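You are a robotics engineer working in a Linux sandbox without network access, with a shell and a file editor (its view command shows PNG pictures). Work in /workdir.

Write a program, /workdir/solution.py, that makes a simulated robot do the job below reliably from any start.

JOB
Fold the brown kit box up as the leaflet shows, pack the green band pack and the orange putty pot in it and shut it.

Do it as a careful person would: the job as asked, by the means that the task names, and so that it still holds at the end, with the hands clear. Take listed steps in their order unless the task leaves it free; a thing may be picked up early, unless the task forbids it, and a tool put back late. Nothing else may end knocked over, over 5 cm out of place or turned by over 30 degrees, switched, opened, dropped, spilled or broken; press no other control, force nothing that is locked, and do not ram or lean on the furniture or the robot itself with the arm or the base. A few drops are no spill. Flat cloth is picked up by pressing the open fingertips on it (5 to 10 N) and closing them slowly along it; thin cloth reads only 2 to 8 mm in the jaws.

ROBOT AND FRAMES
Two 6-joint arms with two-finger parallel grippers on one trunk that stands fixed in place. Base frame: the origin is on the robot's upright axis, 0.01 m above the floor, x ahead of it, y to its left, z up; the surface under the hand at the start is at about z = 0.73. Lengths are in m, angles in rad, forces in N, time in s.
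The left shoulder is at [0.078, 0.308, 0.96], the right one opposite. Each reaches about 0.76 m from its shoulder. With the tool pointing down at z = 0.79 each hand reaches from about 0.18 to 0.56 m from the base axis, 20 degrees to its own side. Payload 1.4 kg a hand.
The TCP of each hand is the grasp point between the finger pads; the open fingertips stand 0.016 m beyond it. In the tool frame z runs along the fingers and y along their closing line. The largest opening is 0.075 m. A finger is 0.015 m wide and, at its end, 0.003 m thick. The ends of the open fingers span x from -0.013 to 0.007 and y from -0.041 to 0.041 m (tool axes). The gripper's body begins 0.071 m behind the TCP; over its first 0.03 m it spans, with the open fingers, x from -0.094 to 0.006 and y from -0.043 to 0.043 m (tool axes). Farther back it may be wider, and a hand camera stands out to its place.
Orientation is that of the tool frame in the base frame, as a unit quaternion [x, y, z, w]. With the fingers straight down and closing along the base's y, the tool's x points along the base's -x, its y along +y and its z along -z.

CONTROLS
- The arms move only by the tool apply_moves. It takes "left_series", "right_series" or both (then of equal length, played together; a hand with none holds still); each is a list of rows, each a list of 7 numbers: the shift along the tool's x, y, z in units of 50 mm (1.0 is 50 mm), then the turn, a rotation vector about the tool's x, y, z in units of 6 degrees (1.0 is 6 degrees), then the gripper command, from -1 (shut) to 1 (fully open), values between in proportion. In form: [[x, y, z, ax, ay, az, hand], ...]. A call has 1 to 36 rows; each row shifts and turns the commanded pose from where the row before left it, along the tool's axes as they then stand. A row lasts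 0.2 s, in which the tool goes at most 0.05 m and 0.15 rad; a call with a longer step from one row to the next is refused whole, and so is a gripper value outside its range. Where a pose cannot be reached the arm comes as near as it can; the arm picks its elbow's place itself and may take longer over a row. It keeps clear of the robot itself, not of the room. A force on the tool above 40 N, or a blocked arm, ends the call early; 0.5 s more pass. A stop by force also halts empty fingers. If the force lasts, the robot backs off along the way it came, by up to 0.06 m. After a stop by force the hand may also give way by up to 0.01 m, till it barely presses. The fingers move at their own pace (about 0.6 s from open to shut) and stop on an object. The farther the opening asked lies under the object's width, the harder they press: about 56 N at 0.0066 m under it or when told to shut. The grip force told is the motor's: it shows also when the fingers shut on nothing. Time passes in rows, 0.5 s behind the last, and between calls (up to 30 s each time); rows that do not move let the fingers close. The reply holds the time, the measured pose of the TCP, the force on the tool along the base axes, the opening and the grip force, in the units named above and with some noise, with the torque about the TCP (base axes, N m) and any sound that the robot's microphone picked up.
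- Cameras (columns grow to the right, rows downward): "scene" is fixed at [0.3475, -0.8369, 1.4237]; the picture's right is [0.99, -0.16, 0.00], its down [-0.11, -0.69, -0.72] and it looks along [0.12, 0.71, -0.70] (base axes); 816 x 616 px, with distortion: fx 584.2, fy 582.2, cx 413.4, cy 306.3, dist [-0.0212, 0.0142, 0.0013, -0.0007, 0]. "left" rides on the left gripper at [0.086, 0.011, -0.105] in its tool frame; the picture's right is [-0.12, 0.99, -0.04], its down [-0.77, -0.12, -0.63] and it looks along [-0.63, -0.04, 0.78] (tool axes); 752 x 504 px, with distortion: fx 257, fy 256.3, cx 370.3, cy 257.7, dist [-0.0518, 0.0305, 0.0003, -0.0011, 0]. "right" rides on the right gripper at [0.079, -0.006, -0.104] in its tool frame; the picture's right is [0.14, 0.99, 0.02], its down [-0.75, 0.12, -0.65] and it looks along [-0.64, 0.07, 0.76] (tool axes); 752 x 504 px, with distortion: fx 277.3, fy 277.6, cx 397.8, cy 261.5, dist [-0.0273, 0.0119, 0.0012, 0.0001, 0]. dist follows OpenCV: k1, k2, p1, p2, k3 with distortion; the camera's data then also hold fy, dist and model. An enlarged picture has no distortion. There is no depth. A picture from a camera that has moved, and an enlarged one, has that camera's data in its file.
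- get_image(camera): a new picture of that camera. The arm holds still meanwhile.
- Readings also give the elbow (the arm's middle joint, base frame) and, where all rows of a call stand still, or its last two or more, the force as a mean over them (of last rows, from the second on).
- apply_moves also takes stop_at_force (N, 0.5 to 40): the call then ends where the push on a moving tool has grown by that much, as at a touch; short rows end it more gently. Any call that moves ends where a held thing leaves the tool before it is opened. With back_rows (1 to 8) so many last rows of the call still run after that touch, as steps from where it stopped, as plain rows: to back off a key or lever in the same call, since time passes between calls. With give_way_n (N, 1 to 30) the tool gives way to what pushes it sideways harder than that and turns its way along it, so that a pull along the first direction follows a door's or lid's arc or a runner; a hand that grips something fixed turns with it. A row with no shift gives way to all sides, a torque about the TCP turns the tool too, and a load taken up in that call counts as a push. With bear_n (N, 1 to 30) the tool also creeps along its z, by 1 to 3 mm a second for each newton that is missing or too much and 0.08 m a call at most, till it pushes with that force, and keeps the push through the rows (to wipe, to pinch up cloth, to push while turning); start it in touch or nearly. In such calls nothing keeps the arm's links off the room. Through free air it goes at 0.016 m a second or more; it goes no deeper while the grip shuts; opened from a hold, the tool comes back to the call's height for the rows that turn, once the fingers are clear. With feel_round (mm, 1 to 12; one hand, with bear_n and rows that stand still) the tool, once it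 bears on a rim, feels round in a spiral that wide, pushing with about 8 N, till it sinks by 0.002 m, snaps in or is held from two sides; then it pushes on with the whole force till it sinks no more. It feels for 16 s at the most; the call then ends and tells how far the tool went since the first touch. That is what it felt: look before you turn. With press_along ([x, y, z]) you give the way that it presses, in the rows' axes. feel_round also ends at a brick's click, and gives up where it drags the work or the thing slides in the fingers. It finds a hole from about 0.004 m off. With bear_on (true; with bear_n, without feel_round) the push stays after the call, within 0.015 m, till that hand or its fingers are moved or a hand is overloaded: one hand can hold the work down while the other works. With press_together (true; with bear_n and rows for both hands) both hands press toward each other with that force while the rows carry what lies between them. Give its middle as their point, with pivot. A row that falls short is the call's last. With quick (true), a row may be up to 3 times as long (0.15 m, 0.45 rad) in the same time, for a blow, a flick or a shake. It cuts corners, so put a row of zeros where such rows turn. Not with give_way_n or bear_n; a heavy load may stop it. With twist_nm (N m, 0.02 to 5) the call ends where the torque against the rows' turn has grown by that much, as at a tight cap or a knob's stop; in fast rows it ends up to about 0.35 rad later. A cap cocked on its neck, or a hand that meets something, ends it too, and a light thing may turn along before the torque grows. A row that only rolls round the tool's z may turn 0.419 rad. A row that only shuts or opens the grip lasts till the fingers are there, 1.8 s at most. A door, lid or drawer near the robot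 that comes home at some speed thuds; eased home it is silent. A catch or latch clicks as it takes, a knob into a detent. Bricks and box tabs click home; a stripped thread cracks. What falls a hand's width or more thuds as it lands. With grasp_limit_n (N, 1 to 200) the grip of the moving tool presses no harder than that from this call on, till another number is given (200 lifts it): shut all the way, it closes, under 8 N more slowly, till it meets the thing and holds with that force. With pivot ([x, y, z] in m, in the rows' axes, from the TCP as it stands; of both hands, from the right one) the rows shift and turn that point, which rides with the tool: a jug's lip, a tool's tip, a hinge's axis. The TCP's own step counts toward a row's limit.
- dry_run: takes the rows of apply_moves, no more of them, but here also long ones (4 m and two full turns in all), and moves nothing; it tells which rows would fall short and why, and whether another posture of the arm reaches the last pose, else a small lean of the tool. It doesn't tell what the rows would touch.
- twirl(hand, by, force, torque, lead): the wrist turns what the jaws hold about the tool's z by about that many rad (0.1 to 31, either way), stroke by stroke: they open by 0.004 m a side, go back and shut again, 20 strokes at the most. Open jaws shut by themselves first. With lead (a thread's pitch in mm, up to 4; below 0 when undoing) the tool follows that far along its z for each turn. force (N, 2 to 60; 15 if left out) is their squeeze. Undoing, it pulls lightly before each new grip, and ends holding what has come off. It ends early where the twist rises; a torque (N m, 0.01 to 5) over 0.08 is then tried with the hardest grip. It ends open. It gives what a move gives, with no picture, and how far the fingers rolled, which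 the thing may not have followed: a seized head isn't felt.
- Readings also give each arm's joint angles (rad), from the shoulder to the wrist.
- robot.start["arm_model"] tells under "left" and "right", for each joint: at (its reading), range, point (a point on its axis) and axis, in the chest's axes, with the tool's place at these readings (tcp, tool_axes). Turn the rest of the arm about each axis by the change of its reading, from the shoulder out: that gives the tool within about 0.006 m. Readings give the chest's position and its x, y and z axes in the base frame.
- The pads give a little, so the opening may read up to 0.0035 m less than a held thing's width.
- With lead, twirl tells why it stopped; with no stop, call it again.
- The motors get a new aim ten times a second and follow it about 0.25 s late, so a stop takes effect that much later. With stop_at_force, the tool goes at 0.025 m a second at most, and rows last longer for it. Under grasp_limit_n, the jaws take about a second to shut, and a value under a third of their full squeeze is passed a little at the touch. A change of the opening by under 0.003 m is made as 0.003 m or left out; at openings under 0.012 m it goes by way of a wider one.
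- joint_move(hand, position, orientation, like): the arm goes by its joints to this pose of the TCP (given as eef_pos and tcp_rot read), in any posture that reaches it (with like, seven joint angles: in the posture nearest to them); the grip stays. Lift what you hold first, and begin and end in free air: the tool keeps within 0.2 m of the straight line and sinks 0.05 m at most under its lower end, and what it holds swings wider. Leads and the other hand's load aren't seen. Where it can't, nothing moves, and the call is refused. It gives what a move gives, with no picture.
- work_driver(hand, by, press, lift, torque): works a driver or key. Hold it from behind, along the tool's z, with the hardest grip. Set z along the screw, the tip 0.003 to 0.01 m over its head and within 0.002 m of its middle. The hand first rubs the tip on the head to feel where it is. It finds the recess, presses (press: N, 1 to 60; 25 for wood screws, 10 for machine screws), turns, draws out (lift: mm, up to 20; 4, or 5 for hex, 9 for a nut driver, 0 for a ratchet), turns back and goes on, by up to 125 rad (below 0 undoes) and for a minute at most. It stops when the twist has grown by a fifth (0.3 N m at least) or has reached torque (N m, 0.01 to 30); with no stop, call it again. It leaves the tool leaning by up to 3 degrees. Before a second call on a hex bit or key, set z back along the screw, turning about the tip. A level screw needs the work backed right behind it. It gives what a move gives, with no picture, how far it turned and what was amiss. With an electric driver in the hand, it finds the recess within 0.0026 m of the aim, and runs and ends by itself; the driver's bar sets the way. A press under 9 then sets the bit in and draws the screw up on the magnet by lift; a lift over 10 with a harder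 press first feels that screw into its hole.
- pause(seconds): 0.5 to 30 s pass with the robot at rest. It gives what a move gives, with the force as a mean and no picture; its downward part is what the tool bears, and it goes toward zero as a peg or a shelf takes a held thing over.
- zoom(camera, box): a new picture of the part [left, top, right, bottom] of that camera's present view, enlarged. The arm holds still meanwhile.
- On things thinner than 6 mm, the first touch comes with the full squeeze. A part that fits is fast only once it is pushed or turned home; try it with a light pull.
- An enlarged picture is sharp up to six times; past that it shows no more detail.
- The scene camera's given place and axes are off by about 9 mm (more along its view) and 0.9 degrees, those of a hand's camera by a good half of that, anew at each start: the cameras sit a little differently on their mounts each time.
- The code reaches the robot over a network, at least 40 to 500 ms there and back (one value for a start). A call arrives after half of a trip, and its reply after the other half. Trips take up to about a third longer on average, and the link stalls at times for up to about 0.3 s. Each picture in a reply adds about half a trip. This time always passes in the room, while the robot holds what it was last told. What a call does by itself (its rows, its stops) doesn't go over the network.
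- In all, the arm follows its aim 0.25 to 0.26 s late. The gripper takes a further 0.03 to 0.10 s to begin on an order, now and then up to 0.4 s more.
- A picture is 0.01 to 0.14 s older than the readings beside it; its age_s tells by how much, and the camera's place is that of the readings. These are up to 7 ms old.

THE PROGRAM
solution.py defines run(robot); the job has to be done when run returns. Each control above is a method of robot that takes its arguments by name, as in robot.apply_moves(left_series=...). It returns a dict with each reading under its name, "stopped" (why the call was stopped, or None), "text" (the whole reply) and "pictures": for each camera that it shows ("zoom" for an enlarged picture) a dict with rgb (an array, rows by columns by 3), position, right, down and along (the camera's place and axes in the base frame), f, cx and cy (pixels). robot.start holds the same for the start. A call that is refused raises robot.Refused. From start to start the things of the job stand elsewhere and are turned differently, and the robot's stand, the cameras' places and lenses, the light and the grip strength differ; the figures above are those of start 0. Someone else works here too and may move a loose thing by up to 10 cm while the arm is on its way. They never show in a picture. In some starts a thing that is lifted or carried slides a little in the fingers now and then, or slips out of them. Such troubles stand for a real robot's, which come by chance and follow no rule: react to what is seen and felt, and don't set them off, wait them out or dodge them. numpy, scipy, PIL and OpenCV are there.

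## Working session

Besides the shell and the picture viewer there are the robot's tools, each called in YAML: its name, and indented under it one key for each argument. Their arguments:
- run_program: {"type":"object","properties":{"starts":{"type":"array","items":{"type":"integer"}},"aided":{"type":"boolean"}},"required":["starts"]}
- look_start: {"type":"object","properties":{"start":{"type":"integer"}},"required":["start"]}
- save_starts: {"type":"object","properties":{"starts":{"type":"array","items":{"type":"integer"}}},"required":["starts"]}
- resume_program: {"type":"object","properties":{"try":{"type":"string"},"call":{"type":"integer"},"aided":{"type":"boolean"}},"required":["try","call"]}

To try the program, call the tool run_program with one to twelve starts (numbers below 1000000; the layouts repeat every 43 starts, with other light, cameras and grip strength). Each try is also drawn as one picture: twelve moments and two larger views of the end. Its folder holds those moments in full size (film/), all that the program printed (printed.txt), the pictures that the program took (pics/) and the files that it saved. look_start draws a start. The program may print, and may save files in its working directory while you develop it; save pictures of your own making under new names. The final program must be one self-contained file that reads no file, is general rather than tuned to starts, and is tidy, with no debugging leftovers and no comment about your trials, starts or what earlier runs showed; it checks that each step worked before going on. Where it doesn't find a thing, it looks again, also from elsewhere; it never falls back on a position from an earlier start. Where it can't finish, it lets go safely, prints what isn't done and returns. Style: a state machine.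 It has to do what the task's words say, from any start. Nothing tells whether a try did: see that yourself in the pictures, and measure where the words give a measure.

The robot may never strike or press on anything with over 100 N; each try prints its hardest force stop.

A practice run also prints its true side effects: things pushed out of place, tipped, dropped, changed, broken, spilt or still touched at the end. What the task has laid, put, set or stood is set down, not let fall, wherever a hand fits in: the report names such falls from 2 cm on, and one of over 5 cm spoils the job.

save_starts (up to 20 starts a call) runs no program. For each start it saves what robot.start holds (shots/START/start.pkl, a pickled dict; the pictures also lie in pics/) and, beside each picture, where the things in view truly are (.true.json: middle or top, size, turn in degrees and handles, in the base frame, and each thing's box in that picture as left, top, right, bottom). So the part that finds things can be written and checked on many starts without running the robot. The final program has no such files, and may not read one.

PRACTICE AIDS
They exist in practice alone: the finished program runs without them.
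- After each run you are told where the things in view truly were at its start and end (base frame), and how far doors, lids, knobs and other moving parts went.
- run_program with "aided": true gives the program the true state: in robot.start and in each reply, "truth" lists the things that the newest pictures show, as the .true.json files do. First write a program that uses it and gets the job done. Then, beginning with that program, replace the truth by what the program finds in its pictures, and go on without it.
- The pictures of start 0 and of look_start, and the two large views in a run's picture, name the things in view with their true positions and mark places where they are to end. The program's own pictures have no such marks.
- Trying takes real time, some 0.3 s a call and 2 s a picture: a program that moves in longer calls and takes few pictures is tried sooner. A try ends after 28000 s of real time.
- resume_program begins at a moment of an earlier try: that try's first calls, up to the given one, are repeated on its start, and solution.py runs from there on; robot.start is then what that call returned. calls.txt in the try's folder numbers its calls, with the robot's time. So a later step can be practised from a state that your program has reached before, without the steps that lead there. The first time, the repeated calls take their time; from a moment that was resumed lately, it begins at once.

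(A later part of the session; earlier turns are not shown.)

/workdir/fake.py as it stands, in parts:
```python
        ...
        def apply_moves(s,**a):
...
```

View /workdir/tmp/m.png

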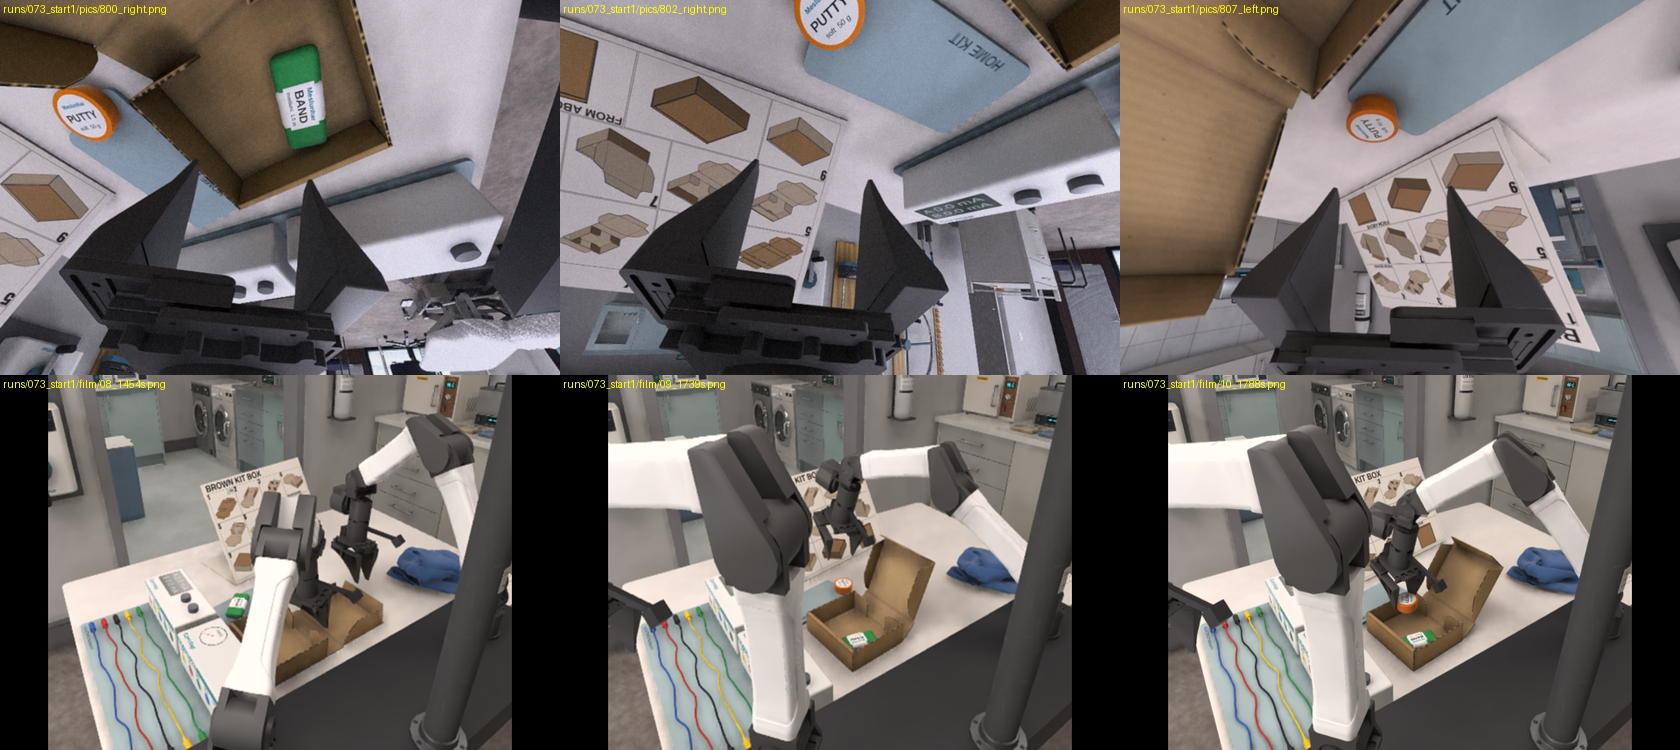

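```bash
cd /workdir; cat src/e_room.py; sed -n 95,218p src/a_geom.py
```

```text
# ----------------------------------------------------------------------------
# Room to move
# ----------------------------------------------------------------------------

DIRECTIONS = np.array([heading(137.5 * i) * np.sqrt(1 - z * z) + z * Z
                       for i, z in enumerate(np.linspace(0.005, 0.995, 90))] + [X, Y, Z])
AMPLE, ENOUGH, TIGHT, HOPELESS = 20 * MM, 3 * MM, -4.5 * MM, -60 * MM
ARM_CLEARANCE = 14 * MM
FINGER_PARTS = 6
ASIDE = [heading(bearing) * distance for distance in (0.04, 0.08, 0.13) for bearing in range(0, 360, 45)]
CHANCE = np.random.default_rng(0)


class Trouble(Exception):
    """A step did not work."""


class NoRoom(Trouble):
    """A step cannot be made where things now stand."""


def extents(parts, directions):
    along = parts.transpose(1, 0, 2).astype(np.float32) @ directions
    return along.min(0), along.max(0)


def distances(these, those):
    """The gaps between two sets of convex pieces that are given by their extents."""
    return np.maximum(these[0][:, None] - those[1], those[0] - these[1][:, None]).max(2)


class Space:
    """What one arm has to keep clear of: the box, and convex pieces with the distances to be kept."""

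    def __init__(self, hand, offsets, box, angles, pieces, touching):
        self.hand, self.offsets, self.box, self.angles, self.touching = hand, offsets, box, angles, touching
        faces = [unit(np.cross(piece[1] - piece[0], Z)) for piece, _ in pieces if np.ptp(piece[:, :2]) > 1]
        self.directions = np.vstack([DIRECTIONS, box[:3, :2].T, *faces]).T.astype(np.float32)
        self.pieces = np.concatenate([extents(piece[None], self.directions) for piece, _ in pieces], 1)
        self.needs = np.array([np.broadcast_to(need, 2) for _, need in pieces]).T
        self.load = np.zeros((0, 8, 3))
        self.folded = functools.lru_cache(50)(self.fold)

    def fold(self, changes):
        """The extents of all pieces with the box so folded, and the distances that each arm part keeps."""
        frames = panel_frames({**self.angles, **dict(changes)})
        slabs = np.array([apply(self.box @ frames[name], panel.slab) for name, panel in PANELS.items()])
        fingers = [-1 if name in self.touching or pose[2, 2] > 0.99 > 100 * pose[2, 3] else 5 * MM
                   for name, pose in frames.items()]
        needs = np.c_[[fingers, [4 * MM] * len(PANELS)], self.needs]
        others = len(hand_parts(0.0)) + len(LINK_PARTS) + len(self.load) - FINGER_PARTS
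        return (np.concatenate([extents(slabs, self.directions), self.pieces], 1),
                np.repeat(needs, (FINGER_PARTS, others), 0))

    def reach(self, pose):
        """The joints for a pose, and their margins to the limits, counted like distances."""
        joints, stretch = solve_joints(self.hand, pose)
        both = np.array([joints, joints + self.offsets])
        margins = np.minimum(both - JOINT_LOW, JOINT_HIGH - both).min(0)
        return joints, np.append(margins * 0.1, stretch) - 5 * MM

    def rooms(self, pose, gap, angles=()):
        """The spare distances of the arm at this pose: to its limits, to the table and to each piece."""
        joints, margins = self.reach(pose)
        parts = np.concatenate([arm_parts(self.hand, pose, round(gap, 3), joints), apply(pose, self.load)])
        pieces, needs = self.folded(tuple(dict(angles).items()))
        self.last = distances(extents(parts, self.directions), pieces) - needs
        return np.r_[margins, parts[4:, :, 2].min() - self.box[2, 3] - 6 * MM, self.last.min(0)]

    def room(self, pose, gap):
        return self.rooms(pose, gap).min()

    def sweep(self, corners):
        """The poses along straight lines in joint space."""
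        for a, b in zip(corners, corners[1:]):
            count = int(np.abs((b - a) * [3, 3, 2, 1.5, 1.5, 1]).max() / 0.13) + 1
            for share in np.arange(1, count + 1) / count:
                yield forward(self.hand, a + (b - a) * share)

    def route(self, start, goal, gap):
        """Poses that lead through free air from start to goal."""
        def joints(pose):
            return solve_joints(self.hand, pose)[0]

        ends = joints(start), joints(goal)
        if self.room(goal, gap) < 3 * TIGHT:
            raise Trouble("the %s hand's way is barred" % self.hand)
        ends_room = [min(self.room(pose, gap), 10 * MM) - 3 * MM for pose in (start, goal)]

        def shortfall(pose):
            return min(10 * MM, *(room + 0.1 * np.linalg.norm(pose[:3, 3] - end[:3, 3])
                                  for room, end in zip(ends_room, (start, goal)))) - self.room(pose, gap)

        def detours():
            yield []
            for height in (0.03, 0.06, 0.1, 0.15):
                over = [joints(shifted(pose, height * Z)) for pose in (start, goal)]
                yield from (over[:1], over[1:], over)
            for way, height in itertools.product(ASIDE, (0.02, 0.06, 0.12)):
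                out, back = ([joints(shifted(pose, way + up * Z)) for up in (0, height)] for pose in (start, goal))
                yield from (back[::-1], out, out + back[::-1])
            for spread in np.linspace(0.1, 0.6, 400):
                share = CHANCE.random()
                yield [end + (PARKED[self.hand] - end) * share * CHANCE.random(6) + CHANCE.normal(0, spread / 2, 6)
                       for end in ends]

        for detour in detours():
            corners = [ends[0], *detour, ends[1]]
            if all(shortfall(pose) <= 0 for pose in self.sweep(corners)):
                return list(self.sweep(corners))[:-1] + [goal]
        raise Trouble("the %s arm finds no free way" % self.hand)


PARKED = {"left": np.array([0.7, -0.05, 0.2, 1.2, 0.0, 0.0]),
          "right": np.array([-0.7, -0.05, 0.2, 1.2, 0.0, 0.0])}


class Option:
    """One way to use a hand: a plan that is made from numbers between bounds, and the room that it has.

    The plan's stands are the space, pose, opening and folds at which it needs room, and any command
    that goes beyond the pose.
    """

    def __init__(self, family, shares):
        make, bounds, stands = self.family = family
        self.shares = np.clip(shares, 0, 1)
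        self.plan = make(*(low + share * (high - low) for (low, high), share in zip(bounds, self.shares)))
        self.poses, rooms = [], [self.plan.spare]
        for space, pose, gap, angles, *commands in stands(self.plan):
            rooms += [space.rooms(pose, gap, angles)] + [space.reach(c)[1] + 4 * MM for c in commands]
            self.poses += [(p, round(gap, 3)) for p in (pose, *commands)]
        self.rooms = np.concatenate(rooms)

    def extents(self):
        parts = np.concatenate([arm_parts(self.plan.hand, *pose) for pose in self.poses])
        return extents(parts, DIRECTIONS.T.astype(np.float32))


class Team:
    """An option for one hand, or one for each hand."""

    def __init__(self, options, pair_cost=None):
        self.options, self.pair_cost = options, pair_cost
        self.plans = [option.plan for option in options]
        self.shares = np.concatenate([option.shares for option in options])
        rooms, costs = [option.rooms for option in options], [plan.cost for plan in self.plans]
        if len(options) == 2:
            apart = distances(*(option.extents for option in options)).min(1)
            rooms.append(apart.reshape(len(options[0].poses), -1).min(1) - ARM_CLEARANCE)
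            costs.append(pair_cost(*self.plans) if pair_cost else 0)
        rooms = np.concatenate(rooms)
        self.room = rooms.min()
        self.misfit = np.r_[0.08 * np.maximum(1 - rooms / AMPLE, 0) ** 2, np.sqrt(np.add(costs, MM))]
        self.cost = self.misfit @ self.misfit

    def changed(self, change):
        changes = np.split(change, [len(self.options[0].shares)])
        return Team([Option(option.family, option.shares + part) if part.any() else option
                     for option, part in zip(self.options, changes)], self.pair_cost)

    def improved(self, steps):
        """The team after some damped Gauss-Newton steps."""
        if not steps or not len(self.shares):
            return self
        nudges = np.where(self.shares < 0.5, 0.01, -0.01)
        slopes = np.array([self.changed(nudge).misfit - self.misfit for nudge in np.diag(nudges)]).T / nudges
        slopes[:, (self.shares % 1 == 0) & (self.misfit @ slopes * nudges > 0)] = 0
        for damping in (1, 8, 60, 400):
            normal = slopes.T @ slopes + damping * self.cost * np.eye(len(nudges))
            better = self.changed(-np.linalg.solve(normal, self.misfit @ slopes))
            if better.cost < 0.99 * self.cost:
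                return better.improved(steps - 1)
        return self


def cheapest(teams, count):
    return sorted(teams, key=lambda team: team.cost)[:count]


def best_teams(firsts, seconds=(), pair_cost=None):
    """Searches families of options, for one hand or for two, for the most room at the least cost."""
    def draw(families, count, kept, steps):
        for family in families:
            drawn = CHANCE.normal(0.5, 0.3, (count if family[1] else 1, len(family[1])))
            for team in cheapest([Team([Option(family, shares)]) for shares in drawn], kept):
                if team.room > HOPELESS:
                    yield team.improved(steps)

    teams = [team for team in draw(firsts, 14, 2, 2) if team.room > HOPELESS / 3]
    if teams and seconds:
        teams = [Team(first.options + second.options, pair_cost) for second in draw(seconds, 120, 12, 1)
                 for first in teams if first.plans[0].hand != second.plans[0].hand]
    for kept, steps in ((10, 1), (4, 3), (2, 10)):
        teams = [team.improved(steps) for team in cheapest(teams, kept)]
    return teams


def roomiest(*search):
    """The room of the best team, and its plans."""
    teams = []
    for earlier in range(3):
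        teams = cheapest(teams + best_teams(*search), 1)
        if teams and teams[0].room > ENOUGH - earlier * 2.5 * MM:
            break
    log_team(teams)
    return (teams[0].room, teams[0].plans) if teams else (HOPELESS, None)
                         [0.339, 0, 0.324], [0.339, 0, 0.324]])
JOINT_AXES = np.array([Z, Y, Y, Y, Z, X])
JOINT_PIVOTS = [pivot(*joint) for joint in zip(JOINT_POINTS, JOINT_AXES)]
JOINT_LOW = np.array([-2.58, -1.536, -1.0, -1.536, -1.536, -2.059])
JOINT_HIGH = np.array([2.58, 2.059, 1.483, 1.536, 1.536, 2.059])
JOINT_USUAL = np.array([0, 0.5, 0.2, 0.7, 0, 0])
TOOL_AT_ZERO = frame(np.array([-Z, Y, X]).T, (0.5053, 0, 0.28))
WRIST = np.array([-0.044, 0, -0.1663])


def attitude(yaw, lean_to=0.0, lean=0.0):
    """Fingers down and turned by yaw, then the hand leant towards the heading lean_to."""
    return spin(heading(lean_to + 90), lean) @ spin(Z, yaw) @ DOWN


def tip_pose(point, rot, tip=TIP):
    return frame(rot, np.asarray(point, float) - rot @ tip)


def lowest_tip(rot, y=0.0):
    """The point across a fingertip's flat end that meets the table first."""
    return np.array([0.0015 - 0.0055 * np.clip(rot[2, 0] * 20, -1, 1), y, TIP[2]])


def link_frames(hand, joints):
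    out, pose = [], frame(None, SHOULDER[hand])
    for terms, angle in zip(JOINT_PIVOTS, joints):
        pose = pose @ turned(terms, angle)
        out.append(pose)
    return np.array(out)


def joint_lines(links):
    """A point on each joint's axis, and its direction."""
    points, axes = (np.einsum("nij,nj->ni", links[:, :3, :3], v) for v in (JOINT_POINTS, JOINT_AXES))
    return points + links[:, :3, 3], axes


def forward(hand, joints):
    return link_frames(hand, joints)[-1] @ TOOL_AT_ZERO


def solve_joints(hand, pose):
    """The joint angles for a tool pose, and by how much the arm could stretch further."""
    wrist = apply(pose, WRIST) - SHOULDER[hand]
    yaw = np.arctan2(wrist[1], wrist[0])
    rot = rodrigues(-yaw * Z) @ pose[:3, :3] @ TOOL_AT_ZERO[:3, :3].T
    pitch = np.arctan2(-rot[2, 0], rot[0, 0])
    swing = np.arcsin(np.clip(rot[1, 0], -1, 1))
    roll = np.arctan2(-rot[1, 2], rot[1, 1])
    out = np.hypot(*wrist[:2]) - 0.02 - 0.074 * np.cos(pitch)
    up = wrist[2] + 0.074 * np.sin(pitch)
    upper, fore, span = 0.264, np.hypot(0.245, 0.06), np.hypot(out, up)
    cosine = (span ** 2 - upper ** 2 - fore ** 2) / (2 * upper * fore)
    bend = np.arccos(np.clip(cosine, -1, 1))
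    shoulder = np.arctan2(out, up) - np.arctan2(fore * np.sin(bend), upper + fore * np.cos(bend))
    elbow = bend - np.arctan2(0.245, 0.06)
    joints = np.array([yaw, shoulder, elbow, pitch - shoulder - elbow, swing, roll])
    return joints, upper + fore - 0.004 - span


def within_reach(hand, pose):
    joints, stretch = solve_joints(hand, pose)
    allowed = np.clip(joints, JOINT_LOW + 0.02, JOINT_HIGH - 0.02)
    return pose if stretch > 0 and (allowed == joints).all() else forward(hand, allowed)


def block(xs, ys, zs):
    return np.array([(x, y, z) for x in xs for y in ys for z in zs], float)


@functools.lru_cache(200)
def hand_parts(gap):
    """Convex pieces of a hand in its tool frame: the fingers from their tips, body and camera."""
    levels = [(16, -4, 3), (-9, -27, 7.5), (-33, -50, 17), (-54, -92, 22), (-63, -92, 22)]
    parts = [np.vstack([block((back, 7), (0, sign * thick), (z,)) * MM + sign * gap / 2 * Y
                        for z, back, thick in pair])
             for pair in zip(levels, levels[1:]) for sign in (-1, 1)]
    parts.append(block((-94, 7), (-45, 45), (-63, -88)) * MM)
    for first in (0, 45):
        parts.append(np.array([heading(a) * 30 + (-44, 0, z)
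                               for a in range(first, 360, 90) for z in (-88, -195)]) * MM)
    parts.append(block((-20, 80), (-12, 12), (-112, -126)) * MM)
    parts.append(np.array([(x, y, z) for y in (-22, 22) for x, z in
                           ((70, -116), (91, -95), (112, -116), (91, -137))]) * MM)
    return np.array(parts)


LINK_PARTS = [(1, block((-15, 55), (-35, 35), (20, 300)) * MM),
              (2, block((-15, 90), (-45, 45), (230, 355)) * MM),
              (2, block((60, 295), (-30, 30), (295, 353)) * MM),
              (3, block((237, 345), (-35, 35), (296, 375)) * MM),
              (3, block((309, 369), (-30, 30), (355, 415)) * MM)]
LINK_MASSES = [(1, 1.5, (0.02, 0, 0.13)), (2, 1.0, (0.14, 0, 0.32)), (3, 0.47, (0.32, 0, 0.38)),
               (4, 0.4, (0.34, 0, 0.33)), (5, 0.6, (0.42, 0, 0.32))]


def arm_parts(hand, pose, gap, joints=None):
    links = link_frames(hand, solve_joints(hand, pose)[0] if joints is None else joints)
    return np.concatenate([apply(pose, hand_parts(gap)), [apply(links[i], p) for i, p in LINK_PARTS]])


def weight_torques(hand, joints):
    links = link_frames(hand, joints)
    points, axes = joint_lines(links)
    torques = np.zeros(6)
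    for index, mass, centre in LINK_MASSES:
        lever = apply(links[index], centre) - points
        moment = 9.8 * mass * (lever[:, 0] * axes[:, 1] - lever[:, 1] * axes[:, 0])
        torques[:index + 1] += moment[:index + 1]
    return torques


PLATFORM = ((-0.1, 0.185), (-0.46, 0.46), (0.845, 0.895))
JOINT_STIFFNESS = np.array([290.0, 290, 270, 9.2, 9.2, 9.2])


def pressing(hand, pose, force, point=TIP):
    """The command under which the soft arm, held at this pose, pushes with this force."""
    joints = solve_joints(hand, pose)[0]
    links = link_frames(hand, joints)
    points, axes = joint_lines(links)
    torques = cross(axes, apply(pose, point) - points) @ force
    return forward(hand, joints + torques / JOINT_STIFFNESS) @ inverse(links[-1] @ TOOL_AT_ZERO) @ pose
```

```bash
cd /workdir; grep -E '^#(4[2-9][0-9]|5[0-9][0-9]|6[0-9][0-9]|7[0-2][0-9]) .*(right tip|stopped)' runs/073_start1/log.txt | sed 's/  */ /g; s/\[ /[/g' | cut -c1-150; grep -E '^#(57[0-9]|58[0-3]) ' runs/073_start1/log.txt | sed 's/  */ /g; s/\[ /[/g'| cut -c1-420
```

```text
#429 TEXT stopped in row 1 (left hand): the held thing left the tool; the commanded pose is now the measured one ['stopped in row 1 (left hand): the h
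#430 TEXT stopped in row 5 (left hand): the held thing left the tool; the commanded pose is now the measured one ['stopped in row 5 (left hand): the h
#445 t978.4 right tip [-20.3 62. 1.7] lag [0.3 3.6 3.9] F [-2.3 -2.3 8.2] gap 0.0 44.9 tilt [-22.2 -37.3]
#446 t982.1 right tip [-31.4 72.7 -2.8] lag [18.3 26.9 31.3] F [2.4 -3.7 17.4] gap 0.0 45.1 tilt [-20.9 -36.4]
#453 t995.8 right tip [-29.9 69. -3. ] lag [18.8 27. 31. ] F [3. -1.7 15.2] gap 0.0 44.0 tilt [-20.9 -36.2]
#462 t1025.3 right tip [-94. -0.1 24.4] lag [-2.6 -0. -1.6] F [-2.6 -0.8 1.3] gap 9.9 0.0 tilt [0.2 -0.5]
#483 t1076.2 right tip [121.2 -203.8 0.8] lag [0.5 -3. 3.4] F [1.9 -3.2 8.6] gap 39.9 0.1 tilt [7. -10.1]
#484 t1079.2 right tip [103.6 -204.8 0.2] lag [61.9 6.9 -7.3] F [15. -0.5 4. ] gap 41.0 5.9 tilt [7.9 -10. ]
#486 t1086.2 right tip [99.7 -204.9 26.2] lag [54.7 6.2 -8.9] F [12.1 0.5 -0.2] gap 41.0 5.3 tilt [6.7 -9.9]
#507 t1129.2 right tip [82.8 -217.2 33.2] lag [23.4 -0.3 -6.3] F [9.2 0.3 -0.9] gap 47.5 2.6 tilt [7.4 -11.7]
#513 t1140.5 right tip [34.4 -217.7 20.9] lag [5.9 2.4 1.2] F [4.2 -1.3 3.6] gap 47.1 0.6 tilt [7.2 -11.6]
#534 t1179.4 right tip [74.1 -214.5 37.6] lag [-0.7 0.9 0.6] F [-0.4 -0.2 1.7] gap 50.9 0.0 tilt [7.2 3.2]
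#540 t1191.2 right tip [30. -216.2 11.3] lag [-0.6 -1.4 0.7] F [0.3 0.7 4.4] gap 50.9 0.1 tilt [7.5 3.2]
#562 t1231.8 right tip [-110.6 -224.1 1.9] lag [-3.2 -2.2 -1.1] F [-1.2 -7.5 14.9] gap 61.9 0.1 tilt [-5.8 -18.4]
#563 t1234.7 right tip [-98.6 -228.6 1.4] lag [-64.1 5.7 -14.4] F [-17.2 -7.1 17.6] gap 63.1 5.5 tilt [-6.2 -18.2]
#565 t1241.6 right tip [-86.3 -228.1 30.8] lag [-48.5 5.4 -11.3] F [-10.5 0.6 -0.5] gap 63.1 5.1 tilt [-6.7 -18.2]
#580 TEXT stopped in row 17 (left hand): the arm was blocked; the commanded pose is now the measured one ['stops so far: 1', 'stopped in row 17 (left 
#602 t1354.5 right tip [-88.2 -210.1 21.3] lag [-34.1 -5.9 -14.1] F [-10.6 -0.3 0.6] gap 49.8 4.4 tilt [-3.9 -6. ]
#609 t1367.1 right tip [-33.5 -209.8 9.7] lag [-4.1 -0.3 -3.1] F [-5.5 -0.9 4.6] gap 49.0 1.0 tilt [-4.8 -6. ]
#619 t1385.3 right tip [36.5 -312.6 1.3] lag [7.8 -0.3 2.4] F [-0.8 -0.2 13.5] gap 57.0 0.2 tilt [-13.7 -6.2]
#620 t1387.7 right tip [37.2 -299.6 2.3] lag [12.9 -38.7 -6.2] F [-2.1 -11.3 7.7] gap 57.8 4.5 tilt [-13.3 -6.8]
#622 t1394.7 right tip [37.3 -290.3 30.2] lag [11.2 -31.7 -7.4] F [3.7 -10.9 2.3] gap 57.8 5.5 tilt [-13.4 -6.9]
#639 t1433.0 right tip [1.8 -291.9 31.6] lag [8.6 -19.5 -4.9] F [0.5 -8.1 1.8] gap 40.7 3.3 tilt [2.6 -5.6]
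#645 t1444.4 right tip [2.6 -242.4 23.8] lag [4.9 -8.4 -1.1] F [0.1 -3.2 3.2] gap 40.3 0.7 tilt [2.4 -6.8]
#654 t1473.2 right tip [-81.8 2.7 22.8] lag [9.7 3.1 -3.2] F [0.8 0.7 1.4] gap 3.0 4.6 tilt [-0.2 -0.6]
#674 t1519.4 right tip [6.2 -278.1 1.6] lag [8.7 -0. 1.5] F [0.7 0.4 8.3] gap 70.3 0.0 tilt [-1.3 -6.3]
#675 t1522.1 right tip [7.6 -256.5 0.9] lag [8.8 -44. -5.9] F [2.6 -11.4 9.7] gap 71.1 5.0 tilt [-1.2 -4.7]
#677 t1529.0 right tip [8.5 -215.3 96.4] lag [6.7 -29.4 -7.7] F [-1. -7.8 2.4] gap 70.7 3.7 tilt [-1.6 -7. ]
#572 fit l 0.86 [382. 17.] 3 d [-1. 2. 5.] 0 
#574 fit l 0.79 [383. 17.] 3 d [-0. 2. 5.] 0 
#579 t1271.0 left tip [48.4 -192.2 3. ] lag [0.7 -0.1 5.7] F [-3.9 5.7 6.9] gap 0.0 44.8 tilt [-12.5 39.1]
#579 felt -1.6
#580 TEXT stopped in row 17 (left hand): the arm was blocked; the commanded pose is now the measured one ['stops so far: 1', 'stopped in row 17 (left hand): the arm was blocked; the commanded pose is now the measured one']
#580 TROUBLE a move was cut short
#581 TEXT None ['stops so far: 1']
#582 TEXT None ['stops so far: 1']
#583 TEXT None ['stops so far: 1']
#583 roomiest 36.4 2 Peer
```

```bash
cd /workdir; ./L 073:3 | grep -v 'TEXT None' | cut -c1-170 | head -48; ./L 073:7 | grep -v 'TEXT None' | cut -c1-170 | head -60
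```

```text
/workdir/runs/073_start3
#19 item green 1.0 [629 85 756] 110 [636 85 764] -70.0 0
#19 item orang 1.0 [665 -9 756] -1 [671 -5 767] -156.0 0 CK
#19 Prise right far at4 f-1 p12 g47
#29 felt 2.3
#45 fit r 0.89 d [-5 -1 2] 0 far=15/13 CK
#45 Push right far at2 f-1 p13 g48
#72 fit r 0.77 d [-9 2 2] 0 far=79/81 CK
#73 roomiest 10.0 5 Grip right far at54 f-1 p14 g0
#81 Prise right near at-5 f-1 p-13 g48
#105 fit r 0.83 d [-10 3 1] 0 near=11/12 CK
#105 Push right near at-26 f-1 p-14 g40
#130 fit r 0.76 d [-8 3 1] 0 near=89/89 nfe=-0/-20 nbe=-0/-20 CK CK
#131 roomiest 25.9 1 Grip right near at-0 f1 p-1 g0
#134 fit r 0.71 d [-8 0 1] 0 nfe=-0/-20 nbe=-0/-20
#138 fit rs 0.89 d [-8 1 0] 0 nfe=-0/-20 nbe=0/-20
#138 Tuck right far at0 f1 p2 t-0 l-9 g40
#141 fit l 0.92 d [-9 1 0] 1 nfe=-0/-20
#150 felt 2.5
#153 fit r 0.65 d [-10 -1 -0] 1 nfe=-0/-20 nbe=0/-20
#168 fit r 0.72 d [-10 -0 0] 0 nfe=-0/-20 nbe=0/-20 fbe=97/95 CK
#168 Tuck right near at0 f-1 p1 t-0 l-9 g40
#170 fit r 0.79 d [-9 0 0] 0 nfe=-0/-20 nbe=0/-20
#173 TEXT stopped in row 6 (right hand): the force on the tool changed by as much as was asked; the commanded pose now lies on the row's line, as far along as the tool go
#173 TROUBLE a move was cut short
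#185 fit lr 0.55 d [-10 -1 0] 0 near=89/72 nfe=-0/-15 nbe=0/-14
#185 Tuck right near at0 f-1 p-0 t-0 l-9 g40
#188 fit l 0.62 d [-11 0 2] 0 near=89/72 nfe=-0/-15
#198 TROUBLE the fingertips met nothing
#207 fit lr 0.69 d [-9 -1 2] 0 near=89/72 nfe=-0/-15 nbe=0/-14
#207 Tuck right near at0 f-1 p3 t0 l-9 g40
#210 fit l 0.61 d [-10 -0 2] 0 near=89/72 nfe=-0/-15 nbe=0/-14
#220 TROUBLE the fingertips met nothing
#227 fit lr 0.77 d [-9 -2 2] 0 near=89/72 nfe=-0/-15 nbe=0/-14
#227 Tuck right near at0 f-1 p1 t0 l-9 g40
#230 fit l 0.92 d [-9 -2 2] 0 near=89/72 nfe=-0/-15
#240 TROUBLE the fingertips met nothing
#247 fit lr 0.79 d [-9 -1 2] 0 near=89/72 nfe=-0/-15 nbe=0/-14
#247 Tuck right near at0 f-1 p2 t0 l-9 g40
#251 fit l 0.60 d [-8 0 3] 0 near=89/72 nfe=-0/-15 nbe=0/-14
#261 TROUBLE the fingertips met nothing
#270 fit lr 0.79 d [-8 -1 3] 0 near=89/72 nfe=-0/-15 nbe=0/-14
#270 Tuck right near at0 f-1 p1 t-0 l-9 g40
#274 fit l 0.57 d [-9 -1 3] 0 near=89/72 nfe=-0/-15 nbe=0/-14
#284 TROUBLE the fingertips met nothing
#291 fit lr 0.77 d [-8 -1 3] 1 near=89/72 nfe=-0/-15 nbe=0/-14
#291 Tuck right near at0 f-1 p-0 t0 l-9 g40
#294 fit l 0.65 d [-8 -1 3] 1 near=89/72 nfe=-0/-15 nbe=0/-14
/workdir/runs/073_start7
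#21 item green 1.0 [509 32 743] 101 [514 27 751] 102.0 0
#21 item orang 0.94 [534 -72 743] -6 [531 -71 754] 116.0 0 CK
#21 Prise right far at3 f1 p7 g40
#31 felt 2.1
#40 felt 2.2
#46 fit r 0.80 d [-1 3 -2] 0 far=14/15 CK
#46 Push left far at-21 f1 p-36 g42
#57 felt 2.4
#77 fit l 0.74 d [-4 4 -0] 0 far=78/79 CK
#78 roomiest 12.7 12 Grip left far at-53 f1 p-14 g0
#82 TEXT stopped in row 6 (right hand): the force on the tool changed by as much as was asked; the commanded pose now lies on the row's line, as far along as the tool got
#82 TROUBLE a move was cut short
#91 roomiest 12.4 11 Grip left far at-46 f1 p-15 g0
#94 TEXT stopped in row 6 (right hand): the force on the tool changed by as much as was asked; the commanded pose now lies on the row's line, as far along as the tool got
#94 TROUBLE a move was cut short
#103 roomiest 12.2 11 Grip left far at-50 f1 p-15 g0
#117 fit ls 0.77 d [-1 4 -1] 1 far=78/73
#117 roomiest
#117 TROUBLE the hands have no room for the next step
#128 fit lr 0.76 d [-3 3 -1] 0 far=78/73
#128 roomiest 13.6 1 Grip right far at0 f-1 p1 g0
#130 fit r 0.77 d [-1 4 -1] 0 far=78/73
#134 roomiest 4.7 25 Prise right near at-60 f-1 p-27 g51
#143 felt 4.1
#149 felt -2.1
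#155 fit r 0.88 d [-2 3 0] 1 near=11/13 CK
#156 roomiest 14.6 1 Grip right far at0 f1 p-1 g0
#166 Push right far at-21 f1 p1 g51
#175 felt 2.5
#199 fit r 0.68 d [-5 6 -1] 1 far=116/116 ffe=-0/-20 fbe=-0/-20 CK
#199 Push right near at-60 f-1 p-28 g61
#203 fit l 0.61 d [-5 5 -4] 1 tilt1 far=116/92 ffe=-0/-20 fbe=-0/-20
#208 felt 3.8
#211 fit r 0.68 d [-3 2 -2] 1 far=115/111 ffe=-0/-24 fbe=-0/-20
#224 fit r 0.59 d [-20 -1 -2] 1 near=96/69 far=115/111 ffe=-0/-25 fbe=-0/-20 CK CK
#225 roomiest 12.3 1 Grip right far at-0 f-1 p-0 g0
#231 fit r 0.45 d [-4 3 -4] 1 tilt1 near=96/69 far=115/93 ffe=-0/-21 fbe=-0/-20
#231 TROUBLE the box does not look as expected
#241 fit lr 0.44 d [-4 6 -4] 0 tilt1 near=96/69 far=115/93 ffe=-0/-21 fbe=-0/-20
#241 TROUBLE the box does not look as expected
#250 fit lr 0.51 d [-4 6 -4] 0 tilt1 near=96/69 far=115/93 ffe=-0/-21 fbe=-0/-20
#250 Tuck right far at0 f1 p0 t0 l-9 g40
#254 fit l 0.58 d [-5 5 -4] 0 tilt1 near=96/69 far=115/93 ffe=-0/-21
#260 felt 3.6
#263 fit r 0.68 d [-5 4 -5] 1 tilt1 front=0/-4 far=115/94 ffe=-0/-21 fbe=-0/-20
#277 fit r 0.57 d [-3 3 -5] 1 tilt1 front=0/-4 near=96/69 ffe=-0/-21 fbe=118~10/-20
#285 fit lr 0.65 d [-4 5 -5] 0 tilt1 near=96/69 ffe=-0/-21 fbe=99~4/-20 CK
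#285 Tuck right near at0 f-1 p-3 t0 l-9 g40
#290 fit l 0.57 d [-5 6 -5] 1 tilt1 near=96/69 ffe=-0/-21 fbe=98~4/-20
#295 felt 2.1
#299 fit r 0.50 d [0 6 -5] 1 tilt1 front=0/-4 near=96/69 ffe=-0/-21
#312 fit r 0.75 d [-0 4 -5] 1 tilt1 front=0/-4 nbe=-1/-2 ffe=-0/-21 fbe=99/-20 CK
#312 Tuck right near at0 f-1 p-2 t-0 l-9 g40
#314 fit r 0.72 d [1 4 -5] 1 tilt1 front=0/-4 ffe=-0/-21
#327 fit r 0.75 d [1 4 -5] 1 tilt1 front=0/-4 nbe=75/74 ffe=-0/-21 fbe=99/-20 CK
#327 Tuck right near at0 f-1 p-0 t0 l-9 g40
#329 fit r 0.74 d [1 4 -5] 1 tilt1 front=0/-4 ffe=-0/-21
#342 fit r 0.73 d [1 5 -5] 1 tilt1 front=0/-4 nbe=89/90 ffe=-0/-20 fbe=99/-20 CK
#342 stand [358 -115 12] -10.7 0
```

```bash
cd /workdir; cat src/g_strokes.py
```

```text
# ----------------------------------------------------------------------------
# Strokes: where a hand is, in the box's frame, at each angle of the panel that it folds
# ----------------------------------------------------------------------------

PLAY = 4 * MM
FINGER = 3 * MM
AJAR = 0.04
FRONT = ("front", "rim", "inner")
FRONT_EARS = ("near front ear", "far front ear")
ROLLED = {"front": 89, "rim": 57, "inner": 122, "near": 88, "far": 88, "near front ear": 90, "far front ear": 90}
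COVER = ("back", "lid", "flap")
LID = ("lid",)


class Plan:
    """A way to use a hand: the panels that its fingers may touch, and distances of its own to be kept."""

    touching, spare = (), ()


class Hold(Plan):
    """Shut fingers that press flat card onto the table."""

    height, gap, rise = HALF_CARD, SHUT, 0.03

    def __init__(self, hand, force, folds, x, y, yaw, lean_x, lean_y):
        self.folds = folds
        rot = spin((-lean_y, lean_x, 0), 1) @ attitude(yaw)
        self.hand, self.force, self.spot, self.tip = hand, force, np.array([x, y, 0]), lowest_tip(rot)
        self.local = tip_pose(self.spot + self.height * Z, rot, self.tip)
        self.cost = (5 + (lean_x ** 2 + lean_y ** 2) / 160) * MM

    def __repr__(self):
        return f"Hold {self.hand} {(self.spot[:2]*1000).round()} lean {np.degrees(-self.local[:2,2]).round()} x {self.local[:2,0]}"

    def hover(self, box):
        return shifted(box @ self.local, self.rise * Z), SHUT

    def stands(self, box):
        yield box @ self.local, SHUT, (), pressing(self.hand, box @ self.local, -self.force * Z, self.tip)
        yield *self.hover(box), ()
        if self.folds:
            yield box @ self.local, SHUT, self.folds


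class Pin(Hold):
    """Shut fingers keep a cloth that lies on the card from being drawn along."""

    rise, touching = 0.09, ("cloth",)


class Peer(Plan):
    """An open hand that shows its camera a target from above."""

    def __init__(self, hand, target, turn, sway, height, back, lean, higher):
        way = unit((target - SHOULDER[hand]) * [1, 1, 0])
        bearing = bearing_of(way)
        rot = spin(way, sway) @ attitude(bearing + turn, bearing + 180, lean)
        self.hand, self.pose = hand, tip_pose(target - way * back + (height + higher) * Z, rot)
        self.cost = (abs(back) + higher) / 10 + abs(lean) * 0.1 * MM

    def __repr__(self):
        return "Peer"

    def stands(self, box):
        return [(self.pose, OPEN, ())]


class Stroke(Plan):
    """The jaws stand across the hinge of a base panel; the outer finger is the one beyond it."""

    radius = 38 * MM
    pushes = 0.0
    berth, lift = 8 * MM, 0.04

    def __init__(self, stages, base, hand, flip, pitch, along):
        self.stages, self.base, self.hand, self.flip, self.along = stages, PANELS[base], hand, flip, along
        across = flip * self.base.outward
        self.upright = spin(self.base.outward, pitch) @ np.array([np.cross(Z, across), across, -Z]).T
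        self.cost = pitch ** 2 / 130 * MM + abs(along) * 0.03
        self.text = f"{type(self).__name__} {hand} {base} at{along*1000:.0f} f{flip:.0f} p{pitch:.0f}"

    def __repr__(self):
        return self.text + f" g{(getattr(self,'gap',0) or 0)*1000:.0f}"

    def attitude(self, lean):
        return spin(self.base.axis, lean) @ self.upright

    def outer_tip(self, gap):
        return lowest_tip(self.upright, self.flip * gap / 2)

    def inner_tip(self, gap):
        return self.outer_tip(-gap)

    def command(self, box, angle, force):
        """The pose and opening under which the working finger pushes with this force."""
        point, rot, gap, way = self.station(angle)
        pose = box @ tip_pose(point + way * [1, 1, 0] * PLAY * min(force, 1), rot, self.tip(gap))
        return pressing(self.hand, pose, box[:3, :3] @ way * force, self.tip(gap)), gap

    def clear(self, box, angle, back, up=0.0):
        """The pose and opening with the working finger drawn back from the card."""
        point, rot, gap, way = self.station(angle)
        return box @ tip_pose(point - unit(way * [1, 1, 0]) * back + up * Z, rot, self.tip(gap)), gap

    def stands(self, box):
        for angle, force in self.stages:
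            yield *self.clear(box, angle, 0), self.angles(angle), self.command(box, angle, force)[0]
        for stand in (self.hover(box, 0), self.hover(box)):
            yield *stand, self.angles(self.stages[0][0])

    def hover(self, box, up=0.035):
        return self.clear(box, self.stages[0][0], self.berth, up)

    def progress(self, box, pose, gap, near):
        tip, angles = apply(inverse(box) @ pose, self.tip(gap)), near + np.arange(-40, 41)
        misses = [np.linalg.norm(point + way * [1, 1, 0] * PLAY - tip)
                  for point, _, _, way in map(self.station, angles)]
        return angles[np.argmin(misses)], min(misses)


class Push(Stroke):
    """The outer finger carries the edge of the last of some hinged panels up and over."""

    def __init__(self, stages, hinges, keys, depth, hand, flip, pitch, along, gap, lean=-7):
        super().__init__(stages, hinges[-1], hand, flip, pitch, along)
        self.lean, self.gap, self.hinges, self.depth = lean, gap, hinges, depth
        self.pushes = stages[0][1]
        self.keys, self.tip = np.array(keys, float), self.outer_tip
        self.touching = hinges + tuple(name for name in PANELS if name.endswith(" ear") and PANELS[name].parent in hinges)
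        if hinges == LID:
            self.touching, self.berth, self.lift = COVER, 25 * MM, 0.1

    def angles(self, angle):
        return {name: np.interp(angle, self.keys.sum(1), key) for name, key in zip(self.hinges, self.keys.T)}

    def station(self, angle):
        pose, rot = panel_frame(self.hinges[-1], self.angles(angle)), self.attitude(self.lean)
        edge = apply(pose, self.base.spot(self.base.length, self.along, -HALF_CARD))
        depth = np.interp(angle, (60, 90), (min(self.depth, 14 * MM), 14 * MM))
        point = edge - depth * spin(self.base.axis, max(angle, 90 + self.lean)) @ self.base.outward
        return point, rot, self.gap, spin(self.base.axis, max(angle, 90 - angle / 3)) @ Z


class Prise(Push):
    """The outer fingertip presses against the cut edge of flat card and lifts it by friction."""

    def station(self, angle):
        return *super().station(angle)[:3], spin(self.base.axis, 90 + max(angle - 16, -angle / 4)) @ Z


class Poke(Stroke):
    """The tips of shut fingers follow the outside of back wall, lid and flap; the keys' numbers stand for angles.

    A key is a panel, the tips' distances in mm from its hinge and off its outer face, the three
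    angles, the hand's lean to the front and its force.
    """

    touching = COVER

    def __init__(self, keys, gap, hand, flip, pitch, along, sway):
        super().__init__([(number, key[-1]) for number, key in enumerate(keys)], "lid", hand, flip, pitch, along)
        self.keys, self.gap, self.sway = keys, gap, sway
        self.cost += abs(along) * 0.3 + sway ** 2 * 10 * MM
        self.text += f' s{sway:.1f}'

    def tip(self, gap):
        return TIP - self.flip * gap / 2 * Y

    def between(self, number, column):
        first = min(int(number), len(self.keys) - 2)
        a, b = (np.array(column(key), float) for key in self.keys[first:first + 2])
        return a + (b - a) * (number - first)

    def angles(self, number):
        return dict(zip(COVER, self.between(number, lambda key: key[3])))

    def station(self, number):
        def spot(key):
            pose = panel_frame(key[0], self.angles(number))
            point = apply(pose, PANELS[key[0]].spot(key[1] * MM, 0, -key[2] * MM - HALF_CARD - FINGER))
            return point + self.along * X, pose[:3, 2]

        point, way = self.between(number, spot)
        lean = self.between(number, lambda key: key[4])
        return point, self.attitude(lean) @ spin(Y, self.sway * (abs(lean) - 30)), self.gap, way

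    def hover(self, box, up=0.035):
        return self.clear(box, 0, 0, up)

    def leg(self, first, last):
        """The stages from one key to another."""
        return [(number, self.between(number, lambda key: key[5])) for number in np.arange(first, last + 0.1, 0.25)]


class Tuck(Stroke):
    """The straight edge of the outer finger takes an ear round; it starts low, to spare the side."""

    radius = 42 * MM

    def __init__(self, stages, ear, side_angle, hand, pitch, lean, turn, gap):
        self.name, self.ear, self.side = ear, PANELS[ear], PANELS[ear].parent
        flip = PANELS[self.side].axis @ self.ear.outward
        super().__init__(stages, self.side, hand, flip, flip * pitch, 0.0)
        self.touching, self.tip, self.side_angle = (ear, self.side), self.outer_tip, side_angle
        self.lean, self.gap, self.turned = lean, gap, spin(Z, -flip * turn) @ self.upright
        self.cost += abs(turn) * 0.2 * MM + (lean + 9) * MM + 0.3 * (gap - AJAR)
        self.text += f" t{turn:.0f} l{lean:.0f}"

    def angles(self, angle):
        rest = self.side_angle
        return {self.side: np.interp(angle, (0, 15, 60, 100), (rest, 86, 84, rest)), self.name: angle}

    def station(self, angle):
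        pose = panel_frame(self.name, self.angles(angle))
        way, outward = pose[:3, 2], pose[:3, :3] @ self.ear.outward
        rot = spin(self.base.axis, np.interp(angle, (110, 155), (self.lean, 6))) @ self.turned
        height = np.interp(angle, (20, 60, 125, 155), (20 * MM, 28 * MM, 18 * MM, 14 * MM))
        length = (0.048 - height) / -rot[2, 2]
        edge = np.array([(0.007, self.flip * back * (FINGER + 0.2 * up), TIP[2] - up)
                         for up in (length, 0) for back in (0, 1)])
        edge = (edge - self.tip(0)) @ rot.T
        spot = apply(pose, self.ear.spot(self.radius, 0, -HALF_CARD) + 20 * MM * self.base.outward)
        point = np.linalg.solve([way, outward, Z], [way @ spot - (edge @ way).max(),
                                                    outward @ (spot - edge[0]), height])
        return point, rot, self.gap, way

    def hover(self, box, up=0.06):
        overhang = min(up, 0.035) / np.tan(np.radians(self.side_angle))
        return self.clear(box, self.stages[0][0], 11 * MM + overhang, up)


class Roll(Push):
    """The inner finger takes the inner wall over and down while the outer one backs the front wall."""

    def __init__(self, stages, keys, hand, flip, pitch, along, lean):
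        super().__init__(stages, FRONT, keys, None, hand, flip, pitch, along, None, lean)
        self.tip, self.touching = self.inner_tip, FRONT + FRONT_EARS

    def station(self, angle):
        pose = panel_frame("inner", self.angles(angle))
        lean = self.lean * np.interp(angle, (90, 150, 180, 235, 268), (0.5, 1, 1, 0.45, 0))
        across = spin(self.base.axis, lean) @ Y
        point = apply(pose, self.base.spot(np.interp(angle, (215, 250), (39 * MM, 30 * MM)), self.along, -HALF_CARD))
        point = point + across * np.interp(angle - lean, (150, 200), (FINGER, 0))
        wall = PANELS["front"].hinge[1] + HALF_CARD + np.interp(angle, (90, 150, 200, 250), (50 * MM, 25 * MM, 14 * MM, 3 * MM))
        wall = max(wall, apply(pose, self.base.hinge)[1] + 6 * MM)
        way = spin(self.base.axis, np.clip(min(self.angles(angle)["front"] + 100, 180), angle - 30, 1.5 * angle - 45)) @ Z
        return point, self.attitude(lean), np.clip((wall - point[1]) / across[1], 13 * MM, OPEN), way


class Clasp(Stroke):
    """The jaws pinch the rolled wall together."""

    def __init__(self, hand, flip, pitch, along):
        super().__init__((), "inner", hand, flip, pitch, along)
        self.touching, self.pitch = FRONT + FRONT_EARS, pitch

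    def pose(self, box, up=0.0):
        return box @ tip_pose((self.along, 78 * MM, 32 * MM + up), self.attitude(-1))

    def stands(self, box):
        return [(self.pose(box, up), 0.02, ROLLED) for up in (0, 0.04)]


class Chock(Hold):
    """Shut fingers stand on the floor against the foot of the inner wall."""

    def __init__(self, hand, force, x, *attitude):
        super().__init__(hand, force, (), x, 0.06, *attitude)
        fingers = apply(self.local, hand_parts(SHUT)[:2])
        self.slack = 73.5 * MM - fingers[:, :4, 1].max()
        self.cost = self.cost / 3 + 3 * max(fingers[..., 1].max() - fingers[:, :4, 1].max(), 0)

    def stands(self, box):
        return [(shifted(pose, -5 * MM * box[:3, 1]), gap, ROLLED, *commands) for pose, gap, _, *commands in super().stands(box)]


class Press(Hold):
    """The flat ends of shut fingers press on the ridge of the rolled wall."""

    height = 57.5 * MM

    def __init__(self, hand, force, x, *attitude):
        super().__init__(hand, force, (), x, 0.075, *attitude)
        rot = self.local[:3, :3]
        self.touching, self.tip, self.local = FRONT + FRONT_EARS, TIP, tip_pose(self.spot + self.height * Z, rot)
        breadth = np.abs(rot[1, :2]) @ (11 * MM, 2 * FINGER)
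        self.cost = self.cost / 2 + 4 * (12.6 * MM - breadth) + 0.1 * max(abs(rot[1, 2]) - 0.3, 0)


class Grip(Stroke):
    """The jaws hold a wall upright by its faces."""

    def __init__(self, wall, hand, flip, pitch, along):
        super().__init__((), wall, hand, flip, pitch, along)
        self.touching = (wall,)

    def pose(self, box, out=0.0, up=0.0):
        return box @ tip_pose(self.base.spot(out, self.along, 26 * MM + up), self.upright)

    def hover(self, box, up=0.045):
        return self.pose(box, 6 * MM, up), AJAR

    def stands(self, box):
        return [(*self.hover(box, up), ()) for up in (0, 0.045)]


class Clamp(Stroke):
    """The jaws hold the box by the top of its finished front wall, leaning away from the lid."""

    touching = FRONT + FRONT_EARS
    force, tip, gap, rise = 3, TIP, 0.032, 0.04

    def __init__(self, folds, hand, flip, pitch, along, lean):
        super().__init__((), "front", hand, flip, pitch, along)
        self.folds, self.spot = folds, np.array([along, 78 * MM, 42 * MM])
        self.local = tip_pose(self.spot, self.attitude(-lean))
        self.cost += lean * 0.3 * MM
        self.text += f" l{lean:.0f}"

    def hover(self, box):
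        return shifted(box @ self.local, self.rise * Z), self.gap

    def stands(self, box):
        return [(box @ self.local, self.gap, self.folds), (*self.hover(box), ())]
```

```bash
cd /workdir; grep -h -o "stopped in row.*\] *$" runs/07[0-3]*/log.txt | sed "s/.*\['//; s/row [0-9]*/row N/g; s/stops so far: [0-9]*', '//" | sort | uniq -c | cut -c1-400; grep -h "out of reach" runs/0[4-7]*/log.txt | head -3 | cut -c1-500
cp solution.py tmp/solution_073.py
cat > solution.py <<'EOF'
import numpy as np
def run(robot):
    f=open('log.txt','w')
    def show(tag,r):
        ex=[l for l in r['text'].split('\n') if not l.startswith(('left_','right_','time_s','chest'))]
        print(tag,*[r.get(k) for k in('left_eef_pos','left_tcp_rot','right_eef_pos','right_tcp_rot')],ex,file=f,flush=True)
    Z=[[0,0,0,0,0,0,1]]
    show('start',robot.start)
    r=robot.dry_run(left_series=Z,right_series=Z);print({k:v for k,v in r.items() if k not in('pictures',)},file=f)
    r=robot.dry_run(right_series=[[-8,0,0,0,0,0,1]]);print(r['text'],file=f)
    show('right down',robot.apply_moves(right_series=[[0,0,.5,0,0,0,-1]]*7+[[0,0,.1,0,0,0,-1]]*7))
    r=robot.dry_run(left_series=Z,right_series=Z);print(r['text'],file=f)
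    show('left free',robot.apply_moves(left_series=[[0,-.2,0,0,0,0,1]]*2))
    show('left stop',robot.apply_moves(left_series=[[0,.2,0,0,0,0,1]]*6,stop_at_force=0.5))
    r=robot.dry_run(left_series=Z,right_series=Z);print(r['text'],file=f)
    r=robot.apply_moves(right_series=[[0,0,-.5,0,0,0,-1]]*4);show('right up 100',r)
    show('joint',robot.joint_move(hand='right',position=[0.34,-0.2,0.9],orientation=[0,1,0,0]))
    r=robot.dry_run(left_series=Z,right_series=Z);print(r['text'],file=f)
    for k in range(2):
        show('down 20',robot.apply_moves(right_series=[[0,0,.2,0,0,0,-1]]*2))
        show('up 20',robot.apply_moves(right_series=[[0,0,-.2,0,0,0,-1]]*2))
EOF
```

```text
      1 stopped in row N (left hand): the arm was blocked; the commanded pose is now the measured one']
      4 stopped in row N (left hand): the held thing left the tool; the commanded pose is now the measured one']
      3 stopped in row N (right hand): the force on the tool changed by as much as was asked; the commanded pose now lies on the row's line, as far along as the tool got ["stopped in row N (right hand): the force on the tool changed by as much as was asked; the commanded pose now lies on the row's line, as far along as the tool got"]
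#698 TEXT None ['left hand out of reach, approached as far as the arm can: row 5 (row 5: the arm would meet the other arm; short by 0.012 m and 0.0 rad)']
#699 TEXT None ['right hand out of reach, approached as far as the arm can: row 1 (row 1: the arm would meet the other arm; short by 0.006 m and 0.017 rad)']
#700 TEXT None ['left hand out of reach, approached as far as the arm can: row 4 (row 4: the arm would meet the other arm; short by 0.009 m and 0.0 rad)']
```

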